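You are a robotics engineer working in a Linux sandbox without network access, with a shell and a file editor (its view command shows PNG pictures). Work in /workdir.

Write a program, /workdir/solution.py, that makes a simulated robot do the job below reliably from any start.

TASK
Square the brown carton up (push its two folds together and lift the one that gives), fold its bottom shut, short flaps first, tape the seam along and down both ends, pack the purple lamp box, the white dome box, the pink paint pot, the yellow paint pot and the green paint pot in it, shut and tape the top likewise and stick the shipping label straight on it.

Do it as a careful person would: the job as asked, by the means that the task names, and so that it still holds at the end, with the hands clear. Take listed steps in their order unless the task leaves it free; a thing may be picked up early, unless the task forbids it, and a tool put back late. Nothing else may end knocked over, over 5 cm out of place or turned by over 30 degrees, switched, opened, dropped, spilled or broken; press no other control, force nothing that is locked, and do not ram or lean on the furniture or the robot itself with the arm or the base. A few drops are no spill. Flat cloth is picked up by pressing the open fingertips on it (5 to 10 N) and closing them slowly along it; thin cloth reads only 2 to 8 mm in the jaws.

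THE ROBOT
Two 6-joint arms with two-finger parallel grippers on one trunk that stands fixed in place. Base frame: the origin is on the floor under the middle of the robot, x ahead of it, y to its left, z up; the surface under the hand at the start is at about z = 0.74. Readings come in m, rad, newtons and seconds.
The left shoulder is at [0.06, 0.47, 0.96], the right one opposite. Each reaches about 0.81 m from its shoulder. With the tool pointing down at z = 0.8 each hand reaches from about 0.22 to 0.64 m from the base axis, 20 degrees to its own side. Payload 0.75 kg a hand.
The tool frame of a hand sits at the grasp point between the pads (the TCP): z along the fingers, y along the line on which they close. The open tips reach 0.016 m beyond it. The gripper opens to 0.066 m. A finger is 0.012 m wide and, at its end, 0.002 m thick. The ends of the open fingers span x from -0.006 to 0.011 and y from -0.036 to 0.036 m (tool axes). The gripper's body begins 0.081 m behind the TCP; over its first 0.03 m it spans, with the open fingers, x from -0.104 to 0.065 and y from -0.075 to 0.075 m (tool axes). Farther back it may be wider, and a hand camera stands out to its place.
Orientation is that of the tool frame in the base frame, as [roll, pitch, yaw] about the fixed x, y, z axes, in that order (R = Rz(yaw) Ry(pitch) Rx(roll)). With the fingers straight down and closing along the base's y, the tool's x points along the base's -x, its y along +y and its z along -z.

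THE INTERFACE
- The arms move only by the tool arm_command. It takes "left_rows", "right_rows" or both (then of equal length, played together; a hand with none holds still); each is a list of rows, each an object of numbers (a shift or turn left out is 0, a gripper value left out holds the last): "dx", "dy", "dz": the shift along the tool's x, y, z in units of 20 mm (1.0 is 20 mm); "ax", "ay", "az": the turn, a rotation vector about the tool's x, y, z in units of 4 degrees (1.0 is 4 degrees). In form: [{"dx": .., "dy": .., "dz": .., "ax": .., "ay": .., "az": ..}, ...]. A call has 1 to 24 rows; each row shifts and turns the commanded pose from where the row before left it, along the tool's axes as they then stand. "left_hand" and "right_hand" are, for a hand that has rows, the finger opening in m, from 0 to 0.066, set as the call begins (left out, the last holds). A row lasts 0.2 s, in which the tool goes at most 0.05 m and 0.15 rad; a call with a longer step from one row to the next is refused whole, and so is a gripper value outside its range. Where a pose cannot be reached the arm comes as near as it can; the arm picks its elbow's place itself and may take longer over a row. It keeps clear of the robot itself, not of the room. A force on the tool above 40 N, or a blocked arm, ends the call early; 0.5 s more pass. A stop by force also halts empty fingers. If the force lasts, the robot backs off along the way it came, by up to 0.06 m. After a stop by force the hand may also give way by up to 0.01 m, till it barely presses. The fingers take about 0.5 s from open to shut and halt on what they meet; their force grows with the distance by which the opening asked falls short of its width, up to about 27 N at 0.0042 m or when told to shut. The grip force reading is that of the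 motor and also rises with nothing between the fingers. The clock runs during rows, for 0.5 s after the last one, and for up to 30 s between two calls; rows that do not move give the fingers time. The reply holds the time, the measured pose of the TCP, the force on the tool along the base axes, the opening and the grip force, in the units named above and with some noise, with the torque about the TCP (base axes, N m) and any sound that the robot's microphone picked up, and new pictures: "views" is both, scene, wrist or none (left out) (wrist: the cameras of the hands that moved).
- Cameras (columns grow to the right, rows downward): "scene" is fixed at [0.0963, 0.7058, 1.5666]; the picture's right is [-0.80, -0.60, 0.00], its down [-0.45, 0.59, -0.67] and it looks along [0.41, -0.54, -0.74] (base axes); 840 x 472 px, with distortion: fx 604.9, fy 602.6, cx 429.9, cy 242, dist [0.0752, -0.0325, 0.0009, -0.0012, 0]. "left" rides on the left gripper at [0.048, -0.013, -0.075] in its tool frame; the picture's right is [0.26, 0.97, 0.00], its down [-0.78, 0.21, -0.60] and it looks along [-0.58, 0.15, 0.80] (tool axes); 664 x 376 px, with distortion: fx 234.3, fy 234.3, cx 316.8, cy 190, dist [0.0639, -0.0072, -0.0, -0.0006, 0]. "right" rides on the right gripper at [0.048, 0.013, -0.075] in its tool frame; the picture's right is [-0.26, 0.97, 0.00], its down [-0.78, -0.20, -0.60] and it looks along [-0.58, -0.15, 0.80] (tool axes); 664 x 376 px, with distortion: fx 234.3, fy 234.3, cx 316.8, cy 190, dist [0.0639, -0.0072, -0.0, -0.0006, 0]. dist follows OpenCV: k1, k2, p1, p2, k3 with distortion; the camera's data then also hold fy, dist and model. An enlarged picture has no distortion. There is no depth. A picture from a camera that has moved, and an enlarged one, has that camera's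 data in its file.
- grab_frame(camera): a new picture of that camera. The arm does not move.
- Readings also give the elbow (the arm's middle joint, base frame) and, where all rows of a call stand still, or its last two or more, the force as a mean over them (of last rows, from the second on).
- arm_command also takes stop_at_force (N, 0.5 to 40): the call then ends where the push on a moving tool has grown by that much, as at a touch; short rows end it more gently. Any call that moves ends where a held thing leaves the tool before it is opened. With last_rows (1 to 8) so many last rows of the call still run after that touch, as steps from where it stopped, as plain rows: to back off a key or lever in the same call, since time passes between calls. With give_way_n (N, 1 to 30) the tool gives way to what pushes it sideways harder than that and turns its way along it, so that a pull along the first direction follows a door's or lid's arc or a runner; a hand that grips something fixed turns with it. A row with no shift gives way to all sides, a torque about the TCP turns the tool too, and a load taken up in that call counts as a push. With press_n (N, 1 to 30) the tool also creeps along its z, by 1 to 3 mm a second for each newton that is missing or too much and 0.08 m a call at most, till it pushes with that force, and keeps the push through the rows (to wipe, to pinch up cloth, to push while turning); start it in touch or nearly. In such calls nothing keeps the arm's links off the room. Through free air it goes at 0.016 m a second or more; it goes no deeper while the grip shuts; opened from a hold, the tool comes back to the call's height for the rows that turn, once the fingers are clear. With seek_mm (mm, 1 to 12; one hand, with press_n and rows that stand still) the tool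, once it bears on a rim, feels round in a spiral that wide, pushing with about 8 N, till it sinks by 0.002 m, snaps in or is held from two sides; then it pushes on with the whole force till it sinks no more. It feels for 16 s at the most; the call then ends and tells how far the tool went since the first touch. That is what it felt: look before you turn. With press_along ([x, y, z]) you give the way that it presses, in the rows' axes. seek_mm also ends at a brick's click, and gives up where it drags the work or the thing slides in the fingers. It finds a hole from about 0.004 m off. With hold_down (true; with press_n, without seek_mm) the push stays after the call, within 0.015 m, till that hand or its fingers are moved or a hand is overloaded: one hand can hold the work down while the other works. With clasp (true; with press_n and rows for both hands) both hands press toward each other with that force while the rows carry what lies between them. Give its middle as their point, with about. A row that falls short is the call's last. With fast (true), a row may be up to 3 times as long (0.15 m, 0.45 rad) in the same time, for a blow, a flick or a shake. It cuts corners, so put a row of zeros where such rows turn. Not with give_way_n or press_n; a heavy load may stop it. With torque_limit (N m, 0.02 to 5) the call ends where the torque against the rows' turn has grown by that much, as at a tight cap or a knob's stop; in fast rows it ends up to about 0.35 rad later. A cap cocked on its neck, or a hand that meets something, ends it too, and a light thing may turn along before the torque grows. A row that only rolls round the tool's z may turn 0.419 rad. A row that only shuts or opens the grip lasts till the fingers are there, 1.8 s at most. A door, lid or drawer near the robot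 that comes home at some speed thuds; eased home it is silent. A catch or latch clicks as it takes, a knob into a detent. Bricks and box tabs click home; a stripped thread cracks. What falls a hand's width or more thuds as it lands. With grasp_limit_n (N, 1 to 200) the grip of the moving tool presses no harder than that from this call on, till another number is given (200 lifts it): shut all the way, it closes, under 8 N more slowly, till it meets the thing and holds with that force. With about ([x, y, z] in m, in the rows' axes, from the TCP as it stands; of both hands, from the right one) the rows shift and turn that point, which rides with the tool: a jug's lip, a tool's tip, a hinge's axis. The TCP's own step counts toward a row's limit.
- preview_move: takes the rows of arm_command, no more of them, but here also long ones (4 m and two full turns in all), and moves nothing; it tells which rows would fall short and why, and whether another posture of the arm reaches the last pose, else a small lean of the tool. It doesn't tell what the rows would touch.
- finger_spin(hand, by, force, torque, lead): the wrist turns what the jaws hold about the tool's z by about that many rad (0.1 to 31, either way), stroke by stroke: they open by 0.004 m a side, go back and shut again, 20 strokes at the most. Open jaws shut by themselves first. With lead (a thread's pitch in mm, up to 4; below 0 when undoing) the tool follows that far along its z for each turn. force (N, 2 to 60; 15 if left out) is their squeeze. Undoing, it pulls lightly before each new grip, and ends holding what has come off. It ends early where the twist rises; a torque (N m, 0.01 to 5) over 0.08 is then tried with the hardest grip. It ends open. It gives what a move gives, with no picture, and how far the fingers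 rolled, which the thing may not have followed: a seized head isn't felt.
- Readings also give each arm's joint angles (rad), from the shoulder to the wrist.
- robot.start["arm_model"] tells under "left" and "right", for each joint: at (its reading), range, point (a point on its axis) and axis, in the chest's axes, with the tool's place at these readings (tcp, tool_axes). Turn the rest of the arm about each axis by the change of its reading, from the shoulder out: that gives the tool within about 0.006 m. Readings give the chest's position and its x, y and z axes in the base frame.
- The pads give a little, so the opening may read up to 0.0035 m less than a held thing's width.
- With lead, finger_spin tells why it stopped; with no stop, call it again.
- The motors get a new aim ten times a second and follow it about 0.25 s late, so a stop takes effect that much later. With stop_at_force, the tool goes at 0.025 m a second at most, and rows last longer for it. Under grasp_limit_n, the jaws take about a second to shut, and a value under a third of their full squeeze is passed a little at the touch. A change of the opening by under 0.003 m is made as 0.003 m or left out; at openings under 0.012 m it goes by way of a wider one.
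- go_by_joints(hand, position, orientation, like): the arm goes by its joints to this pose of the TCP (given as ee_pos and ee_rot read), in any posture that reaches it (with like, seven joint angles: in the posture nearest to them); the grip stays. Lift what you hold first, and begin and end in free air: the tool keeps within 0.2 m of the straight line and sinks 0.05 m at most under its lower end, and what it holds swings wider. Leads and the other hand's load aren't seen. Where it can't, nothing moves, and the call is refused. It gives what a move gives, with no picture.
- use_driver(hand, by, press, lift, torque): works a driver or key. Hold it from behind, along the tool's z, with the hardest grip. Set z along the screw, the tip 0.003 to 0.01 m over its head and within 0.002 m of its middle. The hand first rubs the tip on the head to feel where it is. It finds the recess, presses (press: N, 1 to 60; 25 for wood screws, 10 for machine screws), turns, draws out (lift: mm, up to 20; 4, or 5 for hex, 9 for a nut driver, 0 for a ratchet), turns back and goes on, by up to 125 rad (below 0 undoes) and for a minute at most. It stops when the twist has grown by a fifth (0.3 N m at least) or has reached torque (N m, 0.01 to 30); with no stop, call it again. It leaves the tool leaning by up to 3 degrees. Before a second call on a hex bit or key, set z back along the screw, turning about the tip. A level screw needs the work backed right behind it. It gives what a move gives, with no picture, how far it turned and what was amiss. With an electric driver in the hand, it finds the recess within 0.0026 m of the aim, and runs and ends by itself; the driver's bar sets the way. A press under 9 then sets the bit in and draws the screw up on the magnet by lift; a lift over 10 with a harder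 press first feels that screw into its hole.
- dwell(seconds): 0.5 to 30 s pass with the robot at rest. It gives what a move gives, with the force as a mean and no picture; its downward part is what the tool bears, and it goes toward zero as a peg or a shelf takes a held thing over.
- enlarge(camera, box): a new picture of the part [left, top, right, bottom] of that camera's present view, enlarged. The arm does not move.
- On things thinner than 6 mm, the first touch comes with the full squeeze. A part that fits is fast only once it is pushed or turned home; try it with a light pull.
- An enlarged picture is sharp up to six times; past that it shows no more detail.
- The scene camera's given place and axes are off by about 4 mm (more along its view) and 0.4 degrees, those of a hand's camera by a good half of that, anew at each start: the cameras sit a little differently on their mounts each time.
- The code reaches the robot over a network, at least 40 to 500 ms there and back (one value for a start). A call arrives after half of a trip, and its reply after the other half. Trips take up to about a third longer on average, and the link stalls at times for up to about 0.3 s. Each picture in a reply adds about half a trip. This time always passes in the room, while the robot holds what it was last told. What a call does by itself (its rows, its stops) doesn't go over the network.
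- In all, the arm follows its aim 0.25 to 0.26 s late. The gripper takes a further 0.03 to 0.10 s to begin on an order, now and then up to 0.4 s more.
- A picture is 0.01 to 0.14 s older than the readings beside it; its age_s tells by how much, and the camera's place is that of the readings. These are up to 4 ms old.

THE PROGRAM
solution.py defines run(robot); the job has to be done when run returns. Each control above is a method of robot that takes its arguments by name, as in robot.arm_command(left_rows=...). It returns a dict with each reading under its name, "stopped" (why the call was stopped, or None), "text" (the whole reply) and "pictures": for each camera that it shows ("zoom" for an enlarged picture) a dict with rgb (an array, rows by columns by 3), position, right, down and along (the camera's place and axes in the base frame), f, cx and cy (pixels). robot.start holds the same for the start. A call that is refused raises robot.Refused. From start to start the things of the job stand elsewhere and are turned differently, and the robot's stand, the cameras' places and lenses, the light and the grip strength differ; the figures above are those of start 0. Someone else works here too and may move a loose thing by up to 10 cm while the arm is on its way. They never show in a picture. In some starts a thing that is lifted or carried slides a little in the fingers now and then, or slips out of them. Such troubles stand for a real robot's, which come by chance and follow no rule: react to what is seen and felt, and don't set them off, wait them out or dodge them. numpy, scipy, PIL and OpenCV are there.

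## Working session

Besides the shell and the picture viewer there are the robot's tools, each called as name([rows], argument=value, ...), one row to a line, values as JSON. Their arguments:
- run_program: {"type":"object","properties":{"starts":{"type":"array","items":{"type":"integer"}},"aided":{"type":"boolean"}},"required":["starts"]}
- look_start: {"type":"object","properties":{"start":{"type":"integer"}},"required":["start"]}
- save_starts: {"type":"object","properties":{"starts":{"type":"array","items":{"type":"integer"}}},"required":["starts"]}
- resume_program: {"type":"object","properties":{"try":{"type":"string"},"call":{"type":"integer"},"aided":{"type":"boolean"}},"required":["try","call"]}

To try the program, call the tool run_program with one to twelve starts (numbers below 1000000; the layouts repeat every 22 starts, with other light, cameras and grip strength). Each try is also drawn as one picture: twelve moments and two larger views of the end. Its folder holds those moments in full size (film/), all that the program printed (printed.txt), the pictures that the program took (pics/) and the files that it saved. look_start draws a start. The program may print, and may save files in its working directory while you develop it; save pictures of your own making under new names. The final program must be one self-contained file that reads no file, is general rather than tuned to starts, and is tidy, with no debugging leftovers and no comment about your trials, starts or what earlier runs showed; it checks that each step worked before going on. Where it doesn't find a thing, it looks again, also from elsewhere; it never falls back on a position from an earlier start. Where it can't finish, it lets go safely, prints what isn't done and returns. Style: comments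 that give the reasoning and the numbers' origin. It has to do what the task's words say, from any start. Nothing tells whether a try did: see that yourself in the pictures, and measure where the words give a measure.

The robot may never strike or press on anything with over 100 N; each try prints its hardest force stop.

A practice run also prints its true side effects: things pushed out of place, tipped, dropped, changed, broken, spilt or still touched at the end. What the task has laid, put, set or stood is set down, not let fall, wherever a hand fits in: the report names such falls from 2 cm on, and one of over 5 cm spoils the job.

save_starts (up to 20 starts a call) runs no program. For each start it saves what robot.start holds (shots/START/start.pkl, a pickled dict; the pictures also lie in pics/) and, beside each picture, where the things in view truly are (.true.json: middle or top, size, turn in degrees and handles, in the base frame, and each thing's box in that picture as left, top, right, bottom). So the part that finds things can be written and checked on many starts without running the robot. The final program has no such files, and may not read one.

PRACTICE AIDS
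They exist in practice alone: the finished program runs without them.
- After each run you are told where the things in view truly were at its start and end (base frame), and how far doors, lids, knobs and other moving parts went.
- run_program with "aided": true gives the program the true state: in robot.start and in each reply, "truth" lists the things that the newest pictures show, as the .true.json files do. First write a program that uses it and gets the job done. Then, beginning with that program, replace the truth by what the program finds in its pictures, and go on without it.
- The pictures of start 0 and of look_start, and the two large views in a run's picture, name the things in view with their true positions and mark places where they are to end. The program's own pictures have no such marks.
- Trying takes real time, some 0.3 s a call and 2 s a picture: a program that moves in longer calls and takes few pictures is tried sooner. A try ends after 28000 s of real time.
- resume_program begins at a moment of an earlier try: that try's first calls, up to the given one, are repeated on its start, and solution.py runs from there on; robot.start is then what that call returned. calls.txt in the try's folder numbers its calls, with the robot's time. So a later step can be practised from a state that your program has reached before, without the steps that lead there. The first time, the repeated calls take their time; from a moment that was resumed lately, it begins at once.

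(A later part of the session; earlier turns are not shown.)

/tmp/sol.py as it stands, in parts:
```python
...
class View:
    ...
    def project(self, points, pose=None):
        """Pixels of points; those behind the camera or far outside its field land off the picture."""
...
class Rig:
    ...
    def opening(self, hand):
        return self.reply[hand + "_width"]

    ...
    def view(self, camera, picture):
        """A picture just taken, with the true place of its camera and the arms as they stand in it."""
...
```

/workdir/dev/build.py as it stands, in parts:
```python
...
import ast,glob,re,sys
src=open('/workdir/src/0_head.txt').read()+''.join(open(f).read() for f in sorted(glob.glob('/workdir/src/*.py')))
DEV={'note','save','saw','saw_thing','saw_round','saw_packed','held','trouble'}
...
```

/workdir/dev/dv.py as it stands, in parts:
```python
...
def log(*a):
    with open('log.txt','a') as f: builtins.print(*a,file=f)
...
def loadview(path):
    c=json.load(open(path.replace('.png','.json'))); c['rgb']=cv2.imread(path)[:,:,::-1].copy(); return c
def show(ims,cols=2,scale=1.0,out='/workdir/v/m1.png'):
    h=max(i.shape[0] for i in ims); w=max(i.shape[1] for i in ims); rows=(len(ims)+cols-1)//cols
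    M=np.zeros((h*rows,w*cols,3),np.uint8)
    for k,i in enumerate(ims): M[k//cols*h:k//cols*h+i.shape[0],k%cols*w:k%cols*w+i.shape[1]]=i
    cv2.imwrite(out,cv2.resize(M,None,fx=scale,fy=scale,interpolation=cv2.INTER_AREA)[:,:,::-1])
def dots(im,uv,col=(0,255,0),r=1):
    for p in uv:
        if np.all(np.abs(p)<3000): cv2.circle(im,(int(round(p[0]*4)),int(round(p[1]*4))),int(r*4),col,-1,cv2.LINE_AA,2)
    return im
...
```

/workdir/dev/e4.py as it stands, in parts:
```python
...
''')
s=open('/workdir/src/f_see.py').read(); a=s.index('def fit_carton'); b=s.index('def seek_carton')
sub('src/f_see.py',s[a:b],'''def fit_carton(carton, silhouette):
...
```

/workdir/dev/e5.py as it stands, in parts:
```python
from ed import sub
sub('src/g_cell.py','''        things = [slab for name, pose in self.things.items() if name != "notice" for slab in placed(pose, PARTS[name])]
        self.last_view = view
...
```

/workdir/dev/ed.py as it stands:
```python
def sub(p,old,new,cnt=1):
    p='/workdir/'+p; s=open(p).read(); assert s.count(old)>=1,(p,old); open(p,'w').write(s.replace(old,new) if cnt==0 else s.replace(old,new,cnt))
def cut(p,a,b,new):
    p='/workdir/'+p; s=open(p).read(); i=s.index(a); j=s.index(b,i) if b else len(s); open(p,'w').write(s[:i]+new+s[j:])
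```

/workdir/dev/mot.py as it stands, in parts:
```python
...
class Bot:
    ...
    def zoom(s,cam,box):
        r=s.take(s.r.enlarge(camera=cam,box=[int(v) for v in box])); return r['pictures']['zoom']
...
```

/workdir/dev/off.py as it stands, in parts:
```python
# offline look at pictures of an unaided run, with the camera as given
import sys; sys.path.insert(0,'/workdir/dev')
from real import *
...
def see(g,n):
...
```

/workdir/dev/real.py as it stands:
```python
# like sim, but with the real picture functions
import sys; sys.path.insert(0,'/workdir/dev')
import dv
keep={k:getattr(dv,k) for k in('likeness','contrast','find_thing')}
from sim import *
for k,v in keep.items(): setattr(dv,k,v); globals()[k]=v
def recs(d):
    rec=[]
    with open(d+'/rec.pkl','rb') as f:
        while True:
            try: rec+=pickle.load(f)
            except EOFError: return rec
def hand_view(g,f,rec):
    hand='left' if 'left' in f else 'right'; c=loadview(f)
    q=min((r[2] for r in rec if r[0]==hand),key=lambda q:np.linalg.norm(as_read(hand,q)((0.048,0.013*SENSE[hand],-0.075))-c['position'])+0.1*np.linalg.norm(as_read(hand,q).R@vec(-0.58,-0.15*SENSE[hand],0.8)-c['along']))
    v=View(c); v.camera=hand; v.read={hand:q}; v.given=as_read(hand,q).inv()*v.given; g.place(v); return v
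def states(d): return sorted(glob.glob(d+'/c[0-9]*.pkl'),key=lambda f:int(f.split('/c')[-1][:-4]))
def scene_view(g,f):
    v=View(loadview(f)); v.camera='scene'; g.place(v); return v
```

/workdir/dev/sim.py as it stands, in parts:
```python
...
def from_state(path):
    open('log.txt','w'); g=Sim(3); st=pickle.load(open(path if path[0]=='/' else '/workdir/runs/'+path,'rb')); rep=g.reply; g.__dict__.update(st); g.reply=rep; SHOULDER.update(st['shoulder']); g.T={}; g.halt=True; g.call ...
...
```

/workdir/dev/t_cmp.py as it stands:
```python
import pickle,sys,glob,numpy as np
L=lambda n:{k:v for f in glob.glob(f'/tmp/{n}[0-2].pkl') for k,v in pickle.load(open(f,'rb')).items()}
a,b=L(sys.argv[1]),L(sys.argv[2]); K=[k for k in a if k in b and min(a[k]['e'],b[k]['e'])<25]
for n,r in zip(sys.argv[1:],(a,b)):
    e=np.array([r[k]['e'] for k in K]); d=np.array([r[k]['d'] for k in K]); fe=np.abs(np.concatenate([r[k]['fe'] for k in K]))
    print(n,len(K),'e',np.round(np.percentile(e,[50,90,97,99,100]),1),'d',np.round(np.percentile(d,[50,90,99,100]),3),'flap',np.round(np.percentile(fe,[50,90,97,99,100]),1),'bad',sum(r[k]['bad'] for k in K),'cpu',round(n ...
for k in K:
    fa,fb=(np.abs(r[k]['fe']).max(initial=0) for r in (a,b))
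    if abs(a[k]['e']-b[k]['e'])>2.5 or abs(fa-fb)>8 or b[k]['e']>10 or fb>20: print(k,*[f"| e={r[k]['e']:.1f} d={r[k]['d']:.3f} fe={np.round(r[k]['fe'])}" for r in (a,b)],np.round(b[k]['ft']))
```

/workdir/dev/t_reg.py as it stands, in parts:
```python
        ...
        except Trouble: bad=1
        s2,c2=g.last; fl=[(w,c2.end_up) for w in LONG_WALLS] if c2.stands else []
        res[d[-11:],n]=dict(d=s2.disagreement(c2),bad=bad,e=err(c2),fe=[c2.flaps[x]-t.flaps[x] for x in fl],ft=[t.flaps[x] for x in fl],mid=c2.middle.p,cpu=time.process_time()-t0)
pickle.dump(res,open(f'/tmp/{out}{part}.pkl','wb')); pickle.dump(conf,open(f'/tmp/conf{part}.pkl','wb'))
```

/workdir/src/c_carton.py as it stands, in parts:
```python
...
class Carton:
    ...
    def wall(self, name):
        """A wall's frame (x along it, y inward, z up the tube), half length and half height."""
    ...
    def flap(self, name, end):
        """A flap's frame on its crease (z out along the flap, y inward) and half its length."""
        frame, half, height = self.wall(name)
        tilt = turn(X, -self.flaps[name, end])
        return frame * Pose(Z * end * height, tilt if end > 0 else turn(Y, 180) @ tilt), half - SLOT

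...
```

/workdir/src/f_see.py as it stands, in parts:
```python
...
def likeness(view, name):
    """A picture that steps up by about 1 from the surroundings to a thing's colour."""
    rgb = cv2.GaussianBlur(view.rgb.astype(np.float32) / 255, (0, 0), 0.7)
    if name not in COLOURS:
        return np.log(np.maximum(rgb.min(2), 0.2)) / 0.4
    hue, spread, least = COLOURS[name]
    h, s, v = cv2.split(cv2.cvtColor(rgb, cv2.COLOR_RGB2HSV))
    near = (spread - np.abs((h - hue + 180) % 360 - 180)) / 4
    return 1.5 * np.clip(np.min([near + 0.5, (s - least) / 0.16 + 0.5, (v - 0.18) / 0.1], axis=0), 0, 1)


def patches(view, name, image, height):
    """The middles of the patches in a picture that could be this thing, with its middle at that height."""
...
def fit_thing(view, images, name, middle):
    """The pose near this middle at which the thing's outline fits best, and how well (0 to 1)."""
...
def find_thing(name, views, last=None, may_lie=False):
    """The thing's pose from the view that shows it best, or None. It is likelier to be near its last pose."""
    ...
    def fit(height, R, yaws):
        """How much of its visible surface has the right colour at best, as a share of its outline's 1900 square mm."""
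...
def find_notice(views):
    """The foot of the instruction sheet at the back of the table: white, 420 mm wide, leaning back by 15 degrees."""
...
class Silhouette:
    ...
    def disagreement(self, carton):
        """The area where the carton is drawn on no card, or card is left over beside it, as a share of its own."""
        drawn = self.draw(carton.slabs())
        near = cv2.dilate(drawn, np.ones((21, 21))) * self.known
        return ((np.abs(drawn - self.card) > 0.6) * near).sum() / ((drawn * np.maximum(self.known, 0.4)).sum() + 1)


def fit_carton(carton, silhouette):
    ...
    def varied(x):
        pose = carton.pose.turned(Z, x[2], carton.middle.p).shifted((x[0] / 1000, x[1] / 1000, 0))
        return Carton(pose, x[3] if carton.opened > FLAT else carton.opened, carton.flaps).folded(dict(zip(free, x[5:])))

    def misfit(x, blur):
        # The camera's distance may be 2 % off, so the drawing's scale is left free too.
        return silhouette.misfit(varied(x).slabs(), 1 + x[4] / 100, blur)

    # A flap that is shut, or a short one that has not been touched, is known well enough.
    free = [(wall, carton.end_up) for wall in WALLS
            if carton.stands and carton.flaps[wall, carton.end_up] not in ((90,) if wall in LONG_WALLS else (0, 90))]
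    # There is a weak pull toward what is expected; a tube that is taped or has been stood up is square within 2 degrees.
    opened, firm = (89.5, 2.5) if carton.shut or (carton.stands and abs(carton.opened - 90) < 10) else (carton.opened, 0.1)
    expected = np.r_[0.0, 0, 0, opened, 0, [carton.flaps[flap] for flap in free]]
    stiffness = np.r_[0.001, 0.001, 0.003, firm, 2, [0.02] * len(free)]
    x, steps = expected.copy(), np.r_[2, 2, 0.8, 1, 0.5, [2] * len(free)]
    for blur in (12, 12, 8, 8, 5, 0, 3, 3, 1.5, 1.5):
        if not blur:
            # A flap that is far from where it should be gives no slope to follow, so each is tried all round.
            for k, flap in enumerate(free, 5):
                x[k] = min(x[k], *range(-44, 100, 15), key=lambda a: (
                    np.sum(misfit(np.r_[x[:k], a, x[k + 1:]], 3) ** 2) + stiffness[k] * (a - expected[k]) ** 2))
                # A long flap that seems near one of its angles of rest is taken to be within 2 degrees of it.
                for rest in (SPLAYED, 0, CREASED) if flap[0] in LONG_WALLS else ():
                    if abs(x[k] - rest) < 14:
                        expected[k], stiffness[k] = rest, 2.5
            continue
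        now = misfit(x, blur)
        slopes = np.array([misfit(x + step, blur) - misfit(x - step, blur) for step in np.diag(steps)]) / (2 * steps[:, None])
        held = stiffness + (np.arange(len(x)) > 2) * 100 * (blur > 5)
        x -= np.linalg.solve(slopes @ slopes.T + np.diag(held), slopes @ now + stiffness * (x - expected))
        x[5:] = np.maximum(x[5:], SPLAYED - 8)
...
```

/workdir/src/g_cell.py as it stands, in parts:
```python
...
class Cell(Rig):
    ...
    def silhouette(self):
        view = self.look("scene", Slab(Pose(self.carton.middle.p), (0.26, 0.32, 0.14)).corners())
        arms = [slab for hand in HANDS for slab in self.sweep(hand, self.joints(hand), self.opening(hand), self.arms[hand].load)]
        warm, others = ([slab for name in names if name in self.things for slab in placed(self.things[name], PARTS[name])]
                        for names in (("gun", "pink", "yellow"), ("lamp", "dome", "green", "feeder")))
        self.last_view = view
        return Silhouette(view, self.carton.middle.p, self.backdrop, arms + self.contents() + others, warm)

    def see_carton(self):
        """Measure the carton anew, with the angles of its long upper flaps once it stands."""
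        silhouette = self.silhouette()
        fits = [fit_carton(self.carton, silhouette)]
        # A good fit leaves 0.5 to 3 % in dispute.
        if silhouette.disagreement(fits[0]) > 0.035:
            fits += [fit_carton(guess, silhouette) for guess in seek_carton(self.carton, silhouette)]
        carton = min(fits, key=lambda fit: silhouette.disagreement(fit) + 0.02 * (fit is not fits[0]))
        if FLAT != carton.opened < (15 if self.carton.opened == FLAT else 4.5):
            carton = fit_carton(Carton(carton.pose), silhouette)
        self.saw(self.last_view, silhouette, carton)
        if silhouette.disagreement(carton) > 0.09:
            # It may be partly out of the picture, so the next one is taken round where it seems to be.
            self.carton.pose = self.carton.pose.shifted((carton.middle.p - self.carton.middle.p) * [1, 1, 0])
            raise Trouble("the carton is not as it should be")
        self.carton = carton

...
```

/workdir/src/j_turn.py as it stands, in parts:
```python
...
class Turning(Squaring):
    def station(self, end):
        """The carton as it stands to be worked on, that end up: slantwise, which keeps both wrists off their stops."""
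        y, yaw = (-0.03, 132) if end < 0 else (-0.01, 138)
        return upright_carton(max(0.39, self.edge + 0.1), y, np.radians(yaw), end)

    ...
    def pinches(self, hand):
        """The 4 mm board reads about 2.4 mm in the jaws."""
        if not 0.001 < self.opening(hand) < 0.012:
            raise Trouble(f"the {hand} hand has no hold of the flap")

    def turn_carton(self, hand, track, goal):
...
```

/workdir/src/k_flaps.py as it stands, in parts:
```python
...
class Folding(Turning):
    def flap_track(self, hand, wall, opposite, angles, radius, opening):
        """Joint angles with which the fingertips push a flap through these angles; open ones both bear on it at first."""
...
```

```bash
cd /workdir/dev; cat > t_75.py <<'E'
from off import *
import off
g=from_state(states('/workdir/runs/102_start75')[-4]); g.P='/workdir/runs/101_start75/pics/'; print(g.things.keys(),g.carton.end_up)
off.plain=lambda f:scene_view(g,f)
g.carton=g.station(1); ims=[]
for n in (315,318,321,333):
    ims+=see(g,n); print(g.carton.flaps)
    walls=dict(zip(HANDS, sorted(LONG_WALLS, key=lambda name: -g.carton.wall(name)[0].p[1])))
    try: g.flap_track('left',walls['left'],walls['right'],(0,-20,-40,-60,-78),0.062,OPEN); print('ok')
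    except Trouble as e: print(e)
ims=ims[:2]+[cv2.resize(loadview(g.P+f'{n}_zoom.png')['rgb'],(540,360))[:,90:450] for n in (316,317)]
show(ims,4)
E
python t_75.py 2>&1 | cut -c1-260
```

```text
dict_keys(['notice', 'dome', 'yellow', 'green', 'label', 'feeder', 'lamp', 'pink', 'gun']) -1
315 d=0.032 [2. 1. 0.] [0.  0.  0.1] 91.3 {'f': -1, 'l': 0, 'b': 0, 'r': 0}
{('front', -1): 90.0, ('front', 1): np.float64(-0.7923434792934376), ('left', -1): 90.0, ('left', 1): 0.0, ('back', -1): 90.0, ('back', 1): np.float64(0.0), ('right', -1): 90.0, ('right', 1): 0.0}
ok
318 d=0.031 [-0.  0.  0.] [ 0.   0.  -0.2] 91.0 {'f': -1, 'l': 0, 'b': 0, 'r': 0}
{('front', -1): 90.0, ('front', 1): np.float64(-0.7343396450021517), ('left', -1): 90.0, ('left', 1): 0.0, ('back', -1): 90.0, ('back', 1): np.float64(0.0), ('right', -1): 90.0, ('right', 1): 0.0}
ok
321 d=0.031 [ 0. -0.  0.] [0. 0. 0.] 91.1 {'f': -1, 'l': 0, 'b': 0, 'r': 0}
{('front', -1): 90.0, ('front', 1): np.float64(-0.7075411786068081), ('left', -1): 90.0, ('left', 1): 0.0, ('back', -1): 90.0, ('back', 1): np.float64(0.0), ('right', -1): 90.0, ('right', 1): 0.0}
ok
333 d=0.030 [0. 0. 0.] [0.  0.  0.1] 91.1 {'f': -1, 'l': 0, 'b': 0, 'r': 0}
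{('front', -1): 90.0, ('front', 1): np.float64(-0.7234907756630755), ('left', -1): 90.0, ('left', 1): 0.0, ('back', -1): 90.0, ('back', 1): np.float64(0.0), ('right', -1): 90.0, ('right', 1): 0.0}
ok
```

View /workdir/v/m1.png

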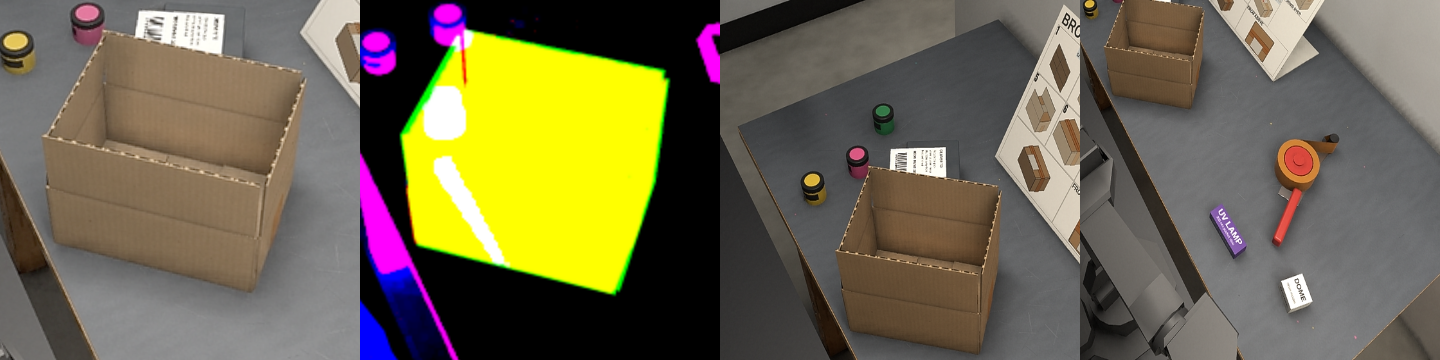

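```bash
cd /workdir/dev; ls ../bak/2215 ../bak/2215/src | head -30 | tr '\n' ' '; mkdir -p /tmp/old && cp *.py /tmp/old/ && cd /tmp/old && sed -i "s#/workdir/src/#/workdir/bak/2215/src/#; s#'/workdir/dev'#'/tmp/old'#" *.py && cat >> t_75.py <<'E'
views=[scene_view(g,g.P+f'{n}_zoom.png') for n in (316,317)]
for name in OUTLINES:
    last=g.things[name]; seen=find_thing(name,views,last); print(name,last.p,seen and seen.p)
E
python t_75.py 2>&1 | cut -c1-260
```

```text
../bak/2215: solution.py src  ../bak/2215/src: 0_head.txt a_core.py b_rig.py c_carton.py d_calib.py e_plan.py f_see.py g_cell.py h_carry.py i_square.py j_turn.py k_flaps.py l_tape.py m_label.py p_job.py dict_keys(['notice', 'dome', 'yellow', 'green', 'label', 'feeder', 'lamp', 'pink', 'gun']) -1
315 d=0.009 [-23. -23.  36.] [-66.6  60.5  -0.4] 89.2 {'f': 0, 'l': 0, 'b': 0, 'r': 0}
{('front', -1): 90.0, ('front', 1): 0.0, ('left', -1): 90.0, ('left', 1): 0.0, ('back', -1): 90.0, ('back', 1): 0.0, ('right', -1): 90.0, ('right', 1): 0.0}
the left hand finds no room
318 d=0.009 [0. 0. 0.] [ 0.  0. -0.] 89.2 {'f': 0, 'l': 0, 'b': 0, 'r': 0}
{('front', -1): 90.0, ('front', 1): 0.0, ('left', -1): 90.0, ('left', 1): 0.0, ('back', -1): 90.0, ('back', 1): 0.0, ('right', -1): 90.0, ('right', 1): 0.0}
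the left hand finds no room
321 d=0.008 [-0. -0. -0.] [0. 0. 0.] 89.2 {'f': 0, 'l': 0, 'b': 0, 'r': 0}
{('front', -1): 90.0, ('front', 1): 0.0, ('left', -1): 90.0, ('left', 1): 0.0, ('back', -1): 90.0, ('back', 1): 0.0, ('right', -1): 90.0, ('right', 1): 0.0}
the left hand finds no room
333 d=0.008 [-0.  0.  0.] [ 0.  0. -0.] 89.2 {'f': 0, 'l': 0, 'b': 0, 'r': 0}
{('front', -1): 90.0, ('front', 1): 0.0, ('left', -1): 90.0, ('left', 1): 0.0, ('back', -1): 90.0, ('back', 1): 0.0, ('right', -1): 90.0, ('right', 1): 0.0}
the left hand finds no room
lamp [ 0.3276 -0.47    0.756 ] [ 0.3311 -0.466   0.756 ]
dome [ 0.3881 -0.647   0.76  ] [ 0.3877 -0.647   0.76  ]
pink [0.4176 0.335  0.76  ] [0.4156 0.336  0.76  ]
yellow [0.306 0.323 0.76 ] [0.306 0.323 0.76 ]
green [0.5177 0.4173 0.76  ] [0.5177 0.4173 0.76  ]
label [0.4982 0.2112 0.815 ] [0.4992 0.2117 0.815 ]
gun [ 0.542  -0.4693  0.769 ] [ 0.5399 -0.4676  0.769 ]
```

```bash
cd /workdir/dev; grep -n "fallen" ../src/*.py; cat > e6.py <<'E'
from ed import sub
sub('src/f_see.py','''    # A flap that is shut, or a short one that has not been touched, is known well enough.
    free = [(wall, carton.end_up) for wall in WALLS
            if carton.stands and carton.flaps[wall, carton.end_up] not in ((90,) if wall in LONG_WALLS else (0, 90))]
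''','''    free = [(wall, carton.end_up) for wall in WALLS if carton.stands and carton.flaps[wall, carton.end_up] != 90]
''')
sub('src/f_see.py','''            for k, flap in enumerate(free, 5):
                x[k] = min(''','''            for k, flap in enumerate(free, 5):
                if flap[0] in SHORT_WALLS and abs(expected[k]) < 14:      # not folded yet, but maybe bent a little
                    expected[k], stiffness[k] = 0, 0.5
                    continue
                x[k] = min(''')
sub('src/g_cell.py','''        carton = min(fits, key=lambda fit: silhouette.disagreement(fit) + 0.02 * (fit is not fits[0]))
''','''        # Upright and on its side it has much the same outline, but it does not tip unless it has slipped from a hand.
        carton = min(fits, key=lambda fit: silhouette.disagreement(fit) + 0.02 * (fit is not fits[0])
                     + 0.05 * (fit.stands != self.carton.stands and "carton" not in self.fallen))
''')
sub('src/j_turn.py','''        if not 0.001 < self.opening(hand) < 0.012:
''','''        if not 0.001 < self.opening(hand) < 0.012:
            self.fallen.add("carton")
''')
E
PYTHONPATH=. python e6.py; python t_75.py 2>&1 | cut -c1-100|grep -v "^{"; rm /tmp/new*.pkl; sed -i "s/fl=\[(w,c2.end_up) for w in LONG_WALLS\]/fl=[(w,c2.end_up) for w in LONG_WALLS]/; s/mid=c2.middle.p,/short=[c2.flaps[w,c2.end_up] for w in SHORT_WALLS],/" t_reg.py;  time (python t_reg.py 1 new start44 start49 start52 start60 start50 start54 2>/dev/null & python t_reg.py 0 new start44 start49 start52 start60 start50 start54 2>/dev/null; wait); python t_cmp.py old new | cut -c1-200 | head -40; python - <<'E'
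import pickle,numpy as np
r={k:v for p in (0,1) for k,v in pickle.load(open(f'/tmp/new{p}.pkl','rb')).items()}
s=np.array([a for v in r.values() for a in v['short'] if a not in (0,90)]); print(len(s),np.round(np.percentile(s,[0,2,10,50,90,98,100]),1))
E
```

```text
../src/g_cell.py:70:        self.fallen = set()           # things that have slipped out of a hand
../src/l_tape.py:132:        if not self.gun_home or (self.gun_home.gap(gun)[0] > 0.04 and "gun" not in self.fallen):
../src/l_tape.py:157:            self.fallen.add("gun")
../src/p_job.py:16:                self.fallen.add(arm.carried)
dict_keys(['notice', 'dome', 'yellow', 'green', 'label', 'feeder', 'lamp', 'pink', 'gun']) -1
315 d=0.008 [1. 3. 0.] [ 0.   0.  -0.4] 90.9 {'f': 0, 'l': 4, 'b': 0, 'r': 0}
ok
318 d=0.008 [0. 0. 0.] [ 0.  0. -0.] 90.9 {'f': 0, 'l': 5, 'b': 0, 'r': 0}
ok
321 d=0.009 [ 0. -0.  0.] [0.  0.  0.1] 90.9 {'f': 0, 'l': 4, 'b': 0, 'r': 0}
ok
333 d=0.008 [-0.  0.  0.] [ 0.   0.  -0.1] 90.9 {'f': 0, 'l': 4, 'b': 0, 'r': 0}
ok
old 127 e [ 4.7  7.2 12.  14.6 66.4] d [0.008 0.024 0.035 0.049] flap [ 0.8  7.6 10.2 10.3 10.4] bad 0 cpu 0.69
new 127 e [ 3.5  6.8  8.  11.  12.2] d [0.008 0.012 0.022 0.031] flap [ 0.5  2.   4.6 10.2 10.3] bad 0 cpu 0.81
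('099_start44', 142) | e=8.6 d=0.005 fe=[-0.  1.] | e=11.6 d=0.007 fe=[-0.  3.] [53. 49.]
('099_start44', 277) | e=11.7 d=0.019 fe=[] | e=12.2 d=0.025 fe=[] []
('099_start44', 291) | e=7.2 d=0.011 fe=[-5. -0.] | e=4.3 d=0.007 fe=[-1. -0.] [1. 0.]
('099_start44', 475) | e=13.1 d=0.010 fe=[-6. -4.] | e=8.4 d=0.012 fe=[-1. -1.] [-41. -41.]
('099_start44', 490) | e=15.0 d=0.009 fe=[-10.  -4.] | e=7.9 d=0.012 fe=[-1. -1.] [-41. -41.]
('099_start44', 510) | e=13.6 d=0.006 fe=[4. 0.] | e=5.2 d=0.008 fe=[ 0. -0.] [54. 53.]
('100_start50', 83) | e=4.4 d=0.010 fe=[] | e=0.8 d=0.002 fe=[] []
('100_start50', 208) | e=5.4 d=0.009 fe=[-4.  5.] | e=2.9 d=0.006 fe=[-3.  5.] [90. 80.]
('100_start50', 269) | e=5.7 d=0.008 fe=[ 1. -0.] | e=3.1 d=0.004 fe=[ 2. -1.] [-44. -41.]
('100_start50', 272) | e=5.7 d=0.007 fe=[-0.  1.] | e=2.8 d=0.005 fe=[ 0. -1.] [-43. -41.]
('100_start50', 298) | e=5.8 d=0.008 fe=[-0.  0.] | e=2.8 d=0.006 fe=[ 0. -1.] [-43. -41.]
('100_start50', 318) | e=5.5 d=0.008 fe=[0. 0.] | e=2.8 d=0.006 fe=[ 1. -1.] [-43. -41.]
('100_start50', 346) | e=5.7 d=0.009 fe=[ 0. -0.] | e=2.7 d=0.007 fe=[ 1. -1.] [-43. -41.]
('100_start50', 371) | e=5.3 d=0.010 fe=[-0. -0.] | e=2.1 d=0.007 fe=[ 0. -1.] [-43. -41.]
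('100_start50', 395) | e=5.5 d=0.013 fe=[0. 0.] | e=2.2 d=0.008 fe=[ 1. -1.] [-43. -41.]
('100_start50', 419) | e=5.4 d=0.011 fe=[0. 0.] | e=2.4 d=0.008 fe=[ 0. -1.] [-43. -41.]
('100_start50', 427) | e=5.4 d=0.010 fe=[0. 0.] | e=2.4 d=0.008 fe=[ 0. -1.] [-43. -41.]
('100_start50', 461) | e=5.1 d=0.008 fe=[-1.  0.] | e=1.4 d=0.014 fe=[ 0. -0.] [53. 53.]
('100_start50', 532) | e=5.6 d=0.009 fe=[ 1. -7.] | e=1.7 d=0.015 fe=[ 2. -6.] [80. 90.]
('100_start50', 599) | e=5.5 d=0.013 fe=[ 0. -0.] | e=2.9 d=0.009 fe=[ 0. -0.] [90. 90.]
('100_start49', 136) | e=7.8 d=0.004 fe=[-2.  2.] | e=3.6 d=0.007 fe=[-1. -0.] [53. 53.]
('100_start49', 213) | e=9.5 d=0.005 fe=[  0. -10.] | e=4.2 d=0.007 fe=[  0. -10.] [80. 90.]
('100_start49', 214) | e=7.3 d=0.006 fe=[ 0. -0.] | e=4.6 d=0.007 fe=[ 0. -0.] [90. 90.]
('100_start49', 308) | e=6.8 d=0.014 fe=[-3. -0.] | e=2.4 d=0.007 fe=[-1. -0.] [1. 0.]
('100_start49', 498) | e=5.5 d=0.014 fe=[10.  1.] | e=3.7 d=0.007 fe=[1. 2.] [-42. -44.]
('100_start52', 26) | e=5.9 d=0.023 fe=[] | e=2.8 d=0.002 fe=[] []
('100_start52', 150) | e=11.4 d=0.049 fe=[ 1. -3.] | e=2.2 d=0.010 fe=[-0. -1.] [54. 54.]
('100_start52', 349) | e=66.4 d=0.034 fe=[-1.  3.] | e=9.3 d=0.031 fe=[-1.  0.] [54. 53.]
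('100_start54', 245) | e=3.0 d=0.005 fe=[] | e=5.5 d=0.007 fe=[] []
('100_start54', 510) | e=3.0 d=0.004 fe=[ -1. -10.] | e=3.0 d=0.010 fe=[-0.  0.] [80 80]
('100_start54', 585) | e=3.4 d=0.004 fe=[ -1. -10.] | e=3.4 d=0.009 fe=[0. 0.] [80 80]
('100_start54', 657) | e=3.1 d=0.003 fe=[ -1. -10.] | e=3.1 d=0.009 fe=[0. 0.] [80 80]
('100_start54', 719) | e=2.8 d=0.003 fe=[ -1. -10.] | e=2.9 d=0.009 fe=[-0.  0.] [80 80]
('100_start54', 787) | e=2.3 d=0.003 fe=[ -2. -10.] | e=2.4 d=0.009 fe=[-0.  0.] [80 80]
('100_start54', 857) | e=3.3 d=0.003 fe=[ -1. -10.] | e=3.2 d=0.010 fe=[-0.  0.] [80 80]
('100_start54', 930) | e=3.0 d=0.004 fe=[ -1. -10.] | e=3.0 d=0.009 fe=[0. 0.] [80 80]
89 [-1.2 -0.8 -0.3  0.3  3.8 18.2 64.9]
real	2m59.357s
user	5m29.441s
sys	0m1.830s
```

```bash
cd /workdir/dev; cat > t_dome.py <<'E'
from real import *
d='/workdir/runs/102_start60'; g=from_state(d+'/c104.pkl'); ims=[]; last=g.things['dome']; print(last.p,{k:np.round(v.p,2) for k,v in g.things.items()})
for n in (107,108,127,128,146,147):
    v=scene_view(g,d+f'/pics/{n}_zoom.png'); im=v.rgb.copy(); img=likeness(v,'dome')
    for m in patches(v,'dome',img,last.p[2])+[last.p]:
        f,p=fit_thing(v,[img],'dome',m)
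        if f>0.4: print(n,round(f,2),np.round(p.p,3)); dots(im,v.project(p(OUTLINES['dome'][:,:3])))
    if n in (128,): ims.append(im)
show(ims,1)
E
python t_dome.py; sed -n 1,215p ../src/h_carry.py
```

```text
[ 0.3691 -0.3985  0.76  ] {'notice': array([0.72, 0.15, 0.74]), 'dome': array([ 0.37, -0.4 ,  0.76]), 'pink': array([0.57, 0.54, 0.76]), 'yellow': array([0.43, 0.55, 0.76]), 'green': array([0.38, 0.34, 0.76]), 'label': array([0.56, 0.36, 0.82]), 'gun': array([ 0.58, -0.24,  0.77]), 'feeder': array([0.56, 0.36, 0.82]), 'lamp': array([ 0.34, -0.28,  0.76])}
107 0.78 [0.569 0.317 0.76 ]
108 0.5 [0.743 0.116 0.76 ]
108 0.52 [ 0.377 -0.395  0.76 ]
108 0.46 [ 0.537 -0.011  0.76 ]
108 0.58 [ 0.307 -0.283  0.76 ]
108 0.69 [ 0.711 -0.294  0.76 ]
108 0.51 [ 0.376 -0.395  0.76 ]
127 0.81 [0.577 0.317 0.76 ]
127 0.46 [0.709 0.011 0.76 ]
128 0.5 [0.743 0.116 0.76 ]
128 0.54 [ 0.369 -0.399  0.76 ]
128 0.6 [ 0.761 -0.056  0.76 ]
128 0.45 [ 0.542 -0.018  0.76 ]
128 0.6 [ 0.294 -0.282  0.76 ]
128 0.48 [ 0.344 -0.624  0.76 ]
128 0.47 [ 0.375 -0.399  0.76 ]
146 0.78 [0.569 0.317 0.76 ]
146 0.43 [0.709 0.012 0.76 ]
147 0.5 [0.736 0.12  0.76 ]
147 0.51 [ 0.368 -0.396  0.76 ]
147 0.58 [ 0.761 -0.053  0.76 ]
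147 0.47 [ 0.542 -0.019  0.76 ]
147 0.71 [ 0.302 -0.287  0.76 ]
147 0.69 [ 0.711 -0.294  0.76 ]
147 0.46 [ 0.365 -0.638  0.76 ]
147 0.51 [ 0.369 -0.396  0.76 ]


# ------------------------------------------------------- moving the goods

WORK_SPACE = [block((200, 640), (-220, 250), (740, 800))]
# For each of the goods its place on the carton's floor and where it comes down (mm, along and across
# the seam), and its turn. They keep to the middle, since the short flaps swing far down while they are creased.
SLOTS = {"lamp": ((-35, -32), (-31, -20), 90), "dome": ((19, -59), (25, -47), 0), "pink": ((-23, 62), (-23, 53), 0),
         "yellow": ((15, -9), (22, 1), 0), "green": ((23, 38), (31, 46), 0)}
FLOOR = 2 * BOARD - 2 * DECK      # the inside of the bottom, from the deck
WIDTHS = {"gun": 0.023, **{name: SIZES[name][1] / 1000 for name in ITEMS}}
GRIP_DEPTH = 0.013                # the fingertips go this far below a thing's top; higher up the fingers are thick


def room_round(name, poses, others):
    """How near a thing would come to a shape, at each of these poses."""
    parts = Shape.of(PARTS[name])
    return Shape(poses[:, None](parts.p), poses.R[:, None] @ parts.R, parts.half).gaps(others, 0.06)


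class Carrying(Cell):

    def plan_carry(self, name, goals, price, way_down, leans):
        """The best hand, opening and grip to move a thing to one of these poses, and the tracks at both ends.

        With way_down it comes down at that point, and slides on from there."""
        width, height = np.array(SIZES[name][1:]) / 1000
        spins = Pose(R=turn(Z, np.arange(0, 360, SYMMETRY[name])))
        which, spin = grid(np.arange(len(goals.p)), np.arange(len(spins.p)))
        picks, places, found = self.things[name] * spins, goals[which] * spins[spin], []
        aside = 0 if way_down is None else way_down - places.p
        for hand in HANDS:
            arm, others = self.arms[hand], self.obstacles(hand, [name, "contents"], other_arm=False)
            fingers, body = (self.gaps(hand, others, width + 0.006, tips=tips) for tips in (0, len(FINGER)))
            # What is packed already just slides aside, so the fingers may brush it.
            goods = self.gaps(hand, self.room + self.contents(), width + 0.006)
            for lean, play in zip(*grid(leans, [0.02, 0.01])):
                # Leaning fingers reach a little past the middle, so that their pads bear on a round thing too.
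                R, opening = turn(Y, lean) @ DOWN, min(width + play, OPEN)
                grip = tip_at(vec(0.005 * R[0, 2], 0, height / 2 - GRIP_DEPTH), R)
                take, put, empty = picks * grip, places * grip, self.gaps(hand, others, opening, tips=1)
                try:
                    _, pick, one = best_track(arm, stack([take.shifted(Z * 0.06), take]), lambda q, k: crowding(empty(q), 0.001, 0.012),
                                              2 * np.abs(take.R[:, 2, 1]))
                    _, place, two = best_track(arm, stack([put.shifted(aside + Z * up) for up in (self.headroom(), 0.04, 0)] + [put]),
                                               lambda q, k: crowding(fingers(q), -0.005, 0.004) / 3 + crowding(body(q), 0.002, 0.016)
                                               + crowding(goods(q), -0.014, 0.004), np.asarray(price)[which], near=pick[1])
                    found.append((one + two + (lean / 30) ** 2 - 200 * play, hand, opening, grip, pick, place))
                    log("  carry", name, hand, lean, round(one, 2), round(two, 2))
                except Trouble:
                    pass
        if not found:
            raise NoRoom(f"neither hand can move the {name}")
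        return min(found, key=lambda f: f[0])[1:]

    def headroom(self):
        return 0.14 if self.carton.stands else 0.06

    def has(self, hand, name):
        """Whether the jaws stand at this thing's width. The pads give by up to 3.5 mm, and the gun may lever them apart."""
        return -0.006 < self.opening(hand) - WIDTHS[name] < (0.016 if name == "gun" else 0.004)

    def holds(self, hand, name):
        if not self.has(hand, name):
            raise Trouble(f"the {name} is not in the {hand} hand as it should be")

    def pick_up(self, hand, name, opening, grip, track):
        arm = self.arms[hand]
        self.go(hand, track[0], opening)
        take = self.see_thing(name, hand) * forward(hand, track[1])
        self.move(**{hand: take}, speed=0.08)
        self.settle(hand)
        self.grip(hand, 0.0)
        self.held(hand, name, "gripped")
        self.holds(hand, name)
        if not tipped(self.things[name]):
            self.see_thing(name, hand, in_jaws=True)
        self.taken = self.things.pop(name), arm.solve(take.shifted(Z * 0.06)), arm.q
        arm.carried, arm.load, arm.weight = name, placed(grip.inv(), PARTS[name]), (0.6, TIP)
        self.move(**{hand: take.shifted(Z * 0.06)}, speed=0.1)
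        self.held(hand, name, "lifted")
        self.holds(hand, name)

    def set_down(self, hand, place, above, on, aside=np.zeros(3)):
        """Bring what the hand carries to its place; it comes down `aside` of that, and slides into it."""
        arm, goal = self.arms[hand], forward(hand, on)
        name = arm.carried
        self.go(hand, above)
        self.held(hand, name, "over")
        self.holds(hand, name)
        self.move(**{hand: goal.shifted(aside + Z * 0.045)}, speed=0.1)
        self.settle(hand)
        self.move(**{hand: [goal.shifted(aside + Z * 0.007), goal.shifted(Z * 0.004), goal]}, speed=0.04)
        # The joints' friction leaves the hand a little short.
        self.move(**{hand: goal.shifted(np.clip(goal.p - self.at(hand).p, -0.005, 0.005))}, speed=0.03)
        self.held(hand, name, "placed")
        log("placed high", name, round((self.at(hand).p[2] - goal.p[2]) * 1000, 1))
        self.holds(hand, name)
        # Fingers that rest on a neighbour keep a thing up to 15 mm high; on top of one, it is 30 mm or more.
        if self.at(hand).p[2] - goal.p[2] > 0.018:
            self.move(**{hand: [goal.shifted(aside + Z * 0.05), forward(hand, above)]}, speed=0.08)
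            raise Trouble(f"the {name} came down on something")
        self.things[name] = place
        arm.unload()
        self.grip(hand, WIDTHS[name] + 0.007)
        self.move(**{hand: [goal.shifted(Z * 0.05), forward(hand, above)]}, speed=0.1)

    def carry(self, name, goals, price, leans, way_down=None):
        """Move a thing to the best of these poses. Tells which hand did it."""
        hand, opening, grip, pick, place = self.plan_carry(name, goals, price, way_down, leans)
        self.park(OTHER[hand])
        self.pick_up(hand, name, opening, grip, pick)
        beside, on = forward(hand, place[-2]), forward(hand, place[-1])
        self.set_down(hand, on * grip.inv(), place[0], place[-1], beside.p - on.p)
        return hand

    def clear(self, space):
        """Set aside those of the goods that stand in this space, and stand up any that lie on their side."""
        space = Shape.of([slab for slab in space if slab.corners()[:, 2].min() < TABLE + 0.06])
        for name in sorted(set(ITEMS) - set(self.packed), key=lambda name: -abs(self.things[name].p[1])):
            here = self.things[name]
            if room_round(name, here[None], space)[0] > 0.012 and not tipped(here):
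                continue
            x, y, yaw = grid(np.arange(self.edge + 0.03, 0.62, 0.015), np.arange(0.2, 0.56, 0.015) * np.sign(here.p[1]),
                             np.arange(0, SYMMETRY[name], 30))
            spots = Pose(np.c_[x, y, 0 * x + TABLE + HEIGHTS[name]], turn(Z, yaw))
            half = np.abs(spots.R[:, 0]) @ SIZES[name] / 2000
            others = Shape.of(self.obstacles("left", (name, "carton"), other_arm=False)[1:])
            price = (crowding(room_round(name, spots, space), 0.015, 0.03) + crowding(room_round(name, spots, others), 0.015, 0.055) / 3
                     + 4 * np.linalg.norm(spots.p - here.p, axis=1) + crowding(x - half - self.edge, 0, 0.03) / 6)
            best = np.argsort(price)[:40:4]
            log("clear", name, here.p, spots.p[best[0]], price[best[0]])
            # A pot that lies is taken with the fingers leaning one way and set down with them leaning the other.
            # For that its lid has to face the robot; if it does not, the pot is turned round first.
            if tipped(here) and here.R[0, 2] > -0.3:
                self.carry(name, Pose(spots.p[best] + Z * 0.003, turn(Y, [-90] * len(best))), price[best], (-90, -75, 75, 90))
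            self.carry(name, spots[best], price[best], np.outer([-1, 1], [30, 45, 60]).ravel() if tipped(here) else (-20, 0, 20))

    def pack(self, name):
        if name in self.packed:       # it slipped out of the hand over the carton
            return
        (*places, yaw), deck = SLOTS[name], self.carton.deck
        slot, way_down = np.c_[np.array(places) / 1000, [FLOOR + HEIGHTS[name]] * 2]
        # What is packed already may have come to lie in the way down, which is then shifted clear of it.
        shifts = np.stack(grid(np.arange(-6, 7) * 0.002, np.arange(-3, 4) * 0.002, [0]), -1)
        others = Shape.of(self.contents() + [slab for slab in self.carton.slabs() if slab.name[1] == 0])
        gaps = np.minimum(room_round(name, deck * Pose(way_down + shifts, turn(Z, yaw)), others), 0.007 + 0.003 * self.tries)
        way_down = way_down + shifts[np.argmax(gaps - 0.3 * np.linalg.norm(shifts, axis=1))]
        log("way down", name, way_down)
        # If the hand cannot get as far as the slot, the thing stays nearer to where it comes down.
        goals = deck * Pose(np.linspace(slot, way_down, 3), turn(Z, yaw))
        hand = self.carry(name, goals, (0, 3, 6), range(-45, 46, 5), deck(way_down))
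        self.packed[name] = deck.inv() * self.things.pop(name)
        self.see_goods(hand)

    def see_goods(self, hand):
        """Look straight down into the carton, past the open fingers, and measure what is in it."""
        deck = self.carton.deck
        height, roll = grid([0.2, 0.23], np.arange(0, 360, 15))
        poses = deck * Pose(np.outer(height, Z), turn(Z, roll) @ DOWN @ turn(Y, 14)) * Pose(-CAMERA)
        gaps = self.gaps(hand, self.obstacles(hand), OPEN)
        self.go(hand, best_track(self.arms[hand], poses[:, None], lambda q, k: crowding(gaps(q)), near=self.arms[hand].q)[1][0], OPEN)
        view = self.look(hand)
        for name, pose in self.packed.items():
            seen = find_thing(name, [view], deck * pose)
            if seen and seen.gap(deck * pose)[0] < 0.03:
                self.packed[name] = deck.inv() * seen
            self.saw_packed(name, seen)

    def outer_edge(self, name):
        """How far from the middle a packed thing reaches along the seam."""
        pose, size = self.packed[name], np.array(SIZES[name]) / 1000
        return abs(pose.p[0]) + (size[0] if name in POTS else np.abs(pose.R[0]) @ size) / 2

    def jut(self, name):
        """How far a packed thing stands in the arc that a short flap's edge sweeps. It may stand on a bottom flap."""
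        drop = HALF_SHORT_WALL - DECK - FLOOR - BOARD - SIZES[name][2] / 1000
        return self.outer_edge(name) - LONG / 2 + np.sqrt(FLAP ** 2 - drop ** 2)

    def tuck(self, name):
        """Rake a packed thing toward the middle with the shut fingers."""
        (x, y, _), deck, way = self.packed[name].p, self.carton.deck, self.jut(name) + 0.003
        out, rim = np.sign(x) * deck.R[:, 0], deck((np.sign(x) * self.outer_edge(name), y, FLOOR + SIZES[name][2] / 1000))
        R, tips = deck.R @ leanings(50, 5), np.concatenate([block(x, (-thick, thick), z).corners() for x, thick, z in FINGER[:3]])
        tips = (tips - TIP) @ np.swapaxes(R, 1, 2) - Z * GRIP_DEPTH
        touch = tip_at(rim - Z * GRIP_DEPTH - np.outer(np.where(tips[..., 2] < 0.002, tips @ out, 0).min(1), out), R)
        steps = stack([touch.shifted(out * off + Z * up) for off, up in ((0, 0.1), (0.009, 0.03), (0.009, 0), (-way, 0))])
        found = []
        for hand in HANDS:
            gaps = self.gaps(hand, self.room + self.carton.slabs(), 0.0)
            with suppress(Trouble):
                _, track, cost = best_track(self.arms[hand], steps, lambda q, k: crowding(gaps(q), 0.0, 0.012), 10 * (1 + R[:, 2, 2]))
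                found.append((cost, track, hand))
        if not found:
            raise NoRoom(f"the {name} cannot be reached in the carton")
        _, track, hand = min(found, key=lambda f: f[0])
        log("tuck", name, way, hand, _)
        poses = [forward(hand, q) for q in track]
        self.park(OTHER[hand])
        self.go(hand, track[0], 0.0)
        for pose, speed in zip(poses[1:], (0.1, 0.04, 0.02)):
            self.move(**{hand: pose}, speed=speed)
            self.settle(hand)
        self.move(**{hand: [poses[3].shifted(out * 0.005), poses[1], poses[0]]}, speed=0.08)
        self.packed[name] = self.packed[name].shifted(-np.sign(x) * way * X)

    def make_way(self):
        """See that the goods leave the short flaps room, by a little more than a measurement errs."""
        for _ in range(5):
            self.see_goods("left")
            name = max(self.packed, key=self.jut)
            if self.jut(name) < -0.0015:
                return
            self.tuck(name)
            self.look_round()
```

View /workdir/v/m1.png

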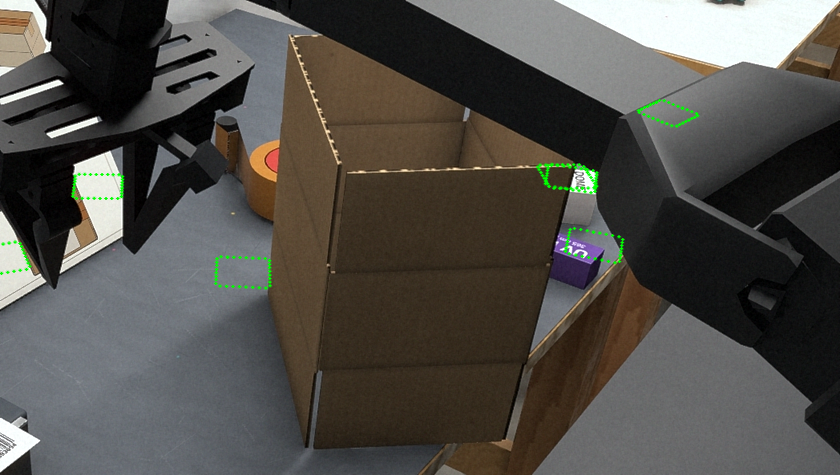

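```bash
cd /workdir/dev; cat > e7.py <<'E'
from ed import sub
sub('src/f_see.py','''        return np.log(np.maximum(rgb.min(2), 0.2)) / 0.4
''','''        # From afar, a patch of table between dark things must not pass for white; from near by, white may lie in the hand's shade.
        grey = np.clip(np.median(rgb.min(2)), 0.2, 0.45) if view.camera == "scene" else 0.2
        return np.log(np.maximum(rgb.min(2), grey, dtype=np.float32)) / 0.4
''')
E
PYTHONPATH=. python e7.py; python t_dome.py; cat > t_white.py <<'E'
from real import *
new=dv.likeness
def old(view,name):
    c=view.camera; view.camera='x'; r=new(view,name); view.camera=c; return r
for d in sorted(glob.glob('/workdir/runs/099_*')+glob.glob('/workdir/runs/100_*')+glob.glob('/workdir/runs/102_*'))[int(sys.argv[1])::2]:
    S=states(d)
    if not S: continue
    g=from_state(S[0]); Z_=sorted(glob.glob(d+'/pics/*zoom.png')); o=d[-11:]
    views=[scene_view(g,f) for f in Z_[1:3]]
    for name in ('dome','label'):
        for L in (old,new):
            o+=f' {max(fit_thing(v,[L(v,name)],name,g.things[name].p)[0] for v in views):.2f}'
        o+=' |'
    for L in (old,new):
        dv.likeness=L; n=dv.find_notice(views); o+=f' {n and np.round(n.p[:2],2)}'
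    print(o,flush=True)
E
python t_white.py 0 > /tmp/w0 & python t_white.py 1; wait; cat /tmp/w0
```

```text
[ 0.3691 -0.3985  0.76  ] {'notice': array([0.72, 0.15, 0.74]), 'dome': array([ 0.37, -0.4 ,  0.76]), 'pink': array([0.57, 0.54, 0.76]), 'yellow': array([0.43, 0.55, 0.76]), 'green': array([0.38, 0.34, 0.76]), 'label': array([0.56, 0.36, 0.82]), 'gun': array([ 0.58, -0.24,  0.77]), 'feeder': array([0.56, 0.36, 0.82]), 'lamp': array([ 0.34, -0.28,  0.76])}
107 0.77 [0.569 0.317 0.76 ]
108 0.5 [0.743 0.116 0.76 ]
108 0.51 [ 0.377 -0.395  0.76 ]
108 0.46 [ 0.54  -0.015  0.76 ]
108 0.57 [ 0.307 -0.283  0.76 ]
108 0.68 [ 0.712 -0.294  0.76 ]
108 0.51 [ 0.377 -0.395  0.76 ]
127 0.8 [0.577 0.317 0.76 ]
127 0.45 [0.709 0.011 0.76 ]
128 0.5 [0.743 0.116 0.76 ]
128 0.53 [ 0.369 -0.399  0.76 ]
128 0.6 [ 0.761 -0.056  0.76 ]
128 0.45 [ 0.542 -0.018  0.76 ]
128 0.59 [ 0.294 -0.282  0.76 ]
128 0.48 [ 0.344 -0.624  0.76 ]
128 0.46 [ 0.375 -0.399  0.76 ]
146 0.77 [0.569 0.317 0.76 ]
146 0.43 [0.709 0.012 0.76 ]
147 0.5 [0.736 0.12  0.76 ]
147 0.51 [ 0.368 -0.396  0.76 ]
147 0.57 [ 0.761 -0.053  0.76 ]
147 0.46 [ 0.542 -0.019  0.76 ]
147 0.69 [ 0.302 -0.287  0.76 ]
147 0.68 [ 0.711 -0.294  0.76 ]
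147 0.47 [ 0.343 -0.631  0.76 ]
147 0.51 [ 0.369 -0.396  0.76 ]
099_start40 0.96 0.96 | 0.98 0.98 | [ 0.76 -0.01] [ 0.76 -0.01]
099_start44 0.95 0.95 | 0.98 0.98 | None None
099_start51 0.82 0.81 | 0.98 0.98 | [0.75 0.09] [0.75 0.09]
100_start45 0.98 0.98 | 0.99 0.99 | [ 0.67 -0.1 ] [ 0.67 -0.1 ]
100_start48 0.98 0.98 | 0.97 0.97 | [ 0.72 -0.02] [ 0.72 -0.02]
100_start50 0.96 0.96 | 0.97 0.97 | [ 0.81 -0.1 ] [ 0.81 -0.11]
100_start53 0.93 0.92 | 0.98 0.98 | [ 0.68 -0.  ] [0.69 0.  ]
100_start55 0.98 0.97 | 0.98 0.97 | [ 0.77 -0.03] [ 0.77 -0.03]
100_start58 0.99 0.99 | 0.99 0.99 | [ 0.79 -0.04] [ 0.79 -0.04]
102_start75 0.98 0.97 | 0.99 0.98 | [ 0.69 -0.  ] [ 0.69 -0.01]
099_start37 0.97 0.96 | 0.96 0.96 | [0.73 0.1 ] [0.73 0.1 ]
099_start41 0.96 0.95 | 0.98 0.98 | [0.77 0.13] [0.77 0.13]
099_start46 0.99 0.98 | 0.99 0.99 | [ 0.74 -0.07] [ 0.74 -0.07]
100_start43 0.96 0.95 | 0.98 0.98 | [0.76 0.12] [0.76 0.12]
100_start47 0.98 0.97 | 0.99 0.99 | [ 0.83 -0.12] [ 0.83 -0.12]
100_start49 0.98 0.97 | 0.99 0.98 | [0.66 0.  ] [0.66 0.  ]
100_start52 0.93 0.93 | 0.97 0.97 | [ 0.74 -0.01] [ 0.74 -0.01]
100_start54 0.98 0.98 | 0.99 0.99 | [ 0.77 -0.09] [ 0.77 -0.08]
100_start57 0.98 0.97 | 0.99 0.98 | [ 0.71 -0.02] [ 0.71 -0.02]
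102_start60 0.60 0.58 | 0.98 0.98 | [0.72 0.15] [0.72 0.15]
102_start80 0.98 0.98 | 0.98 0.98 | [ 0.79 -0.04] [ 0.79 -0.04]
```

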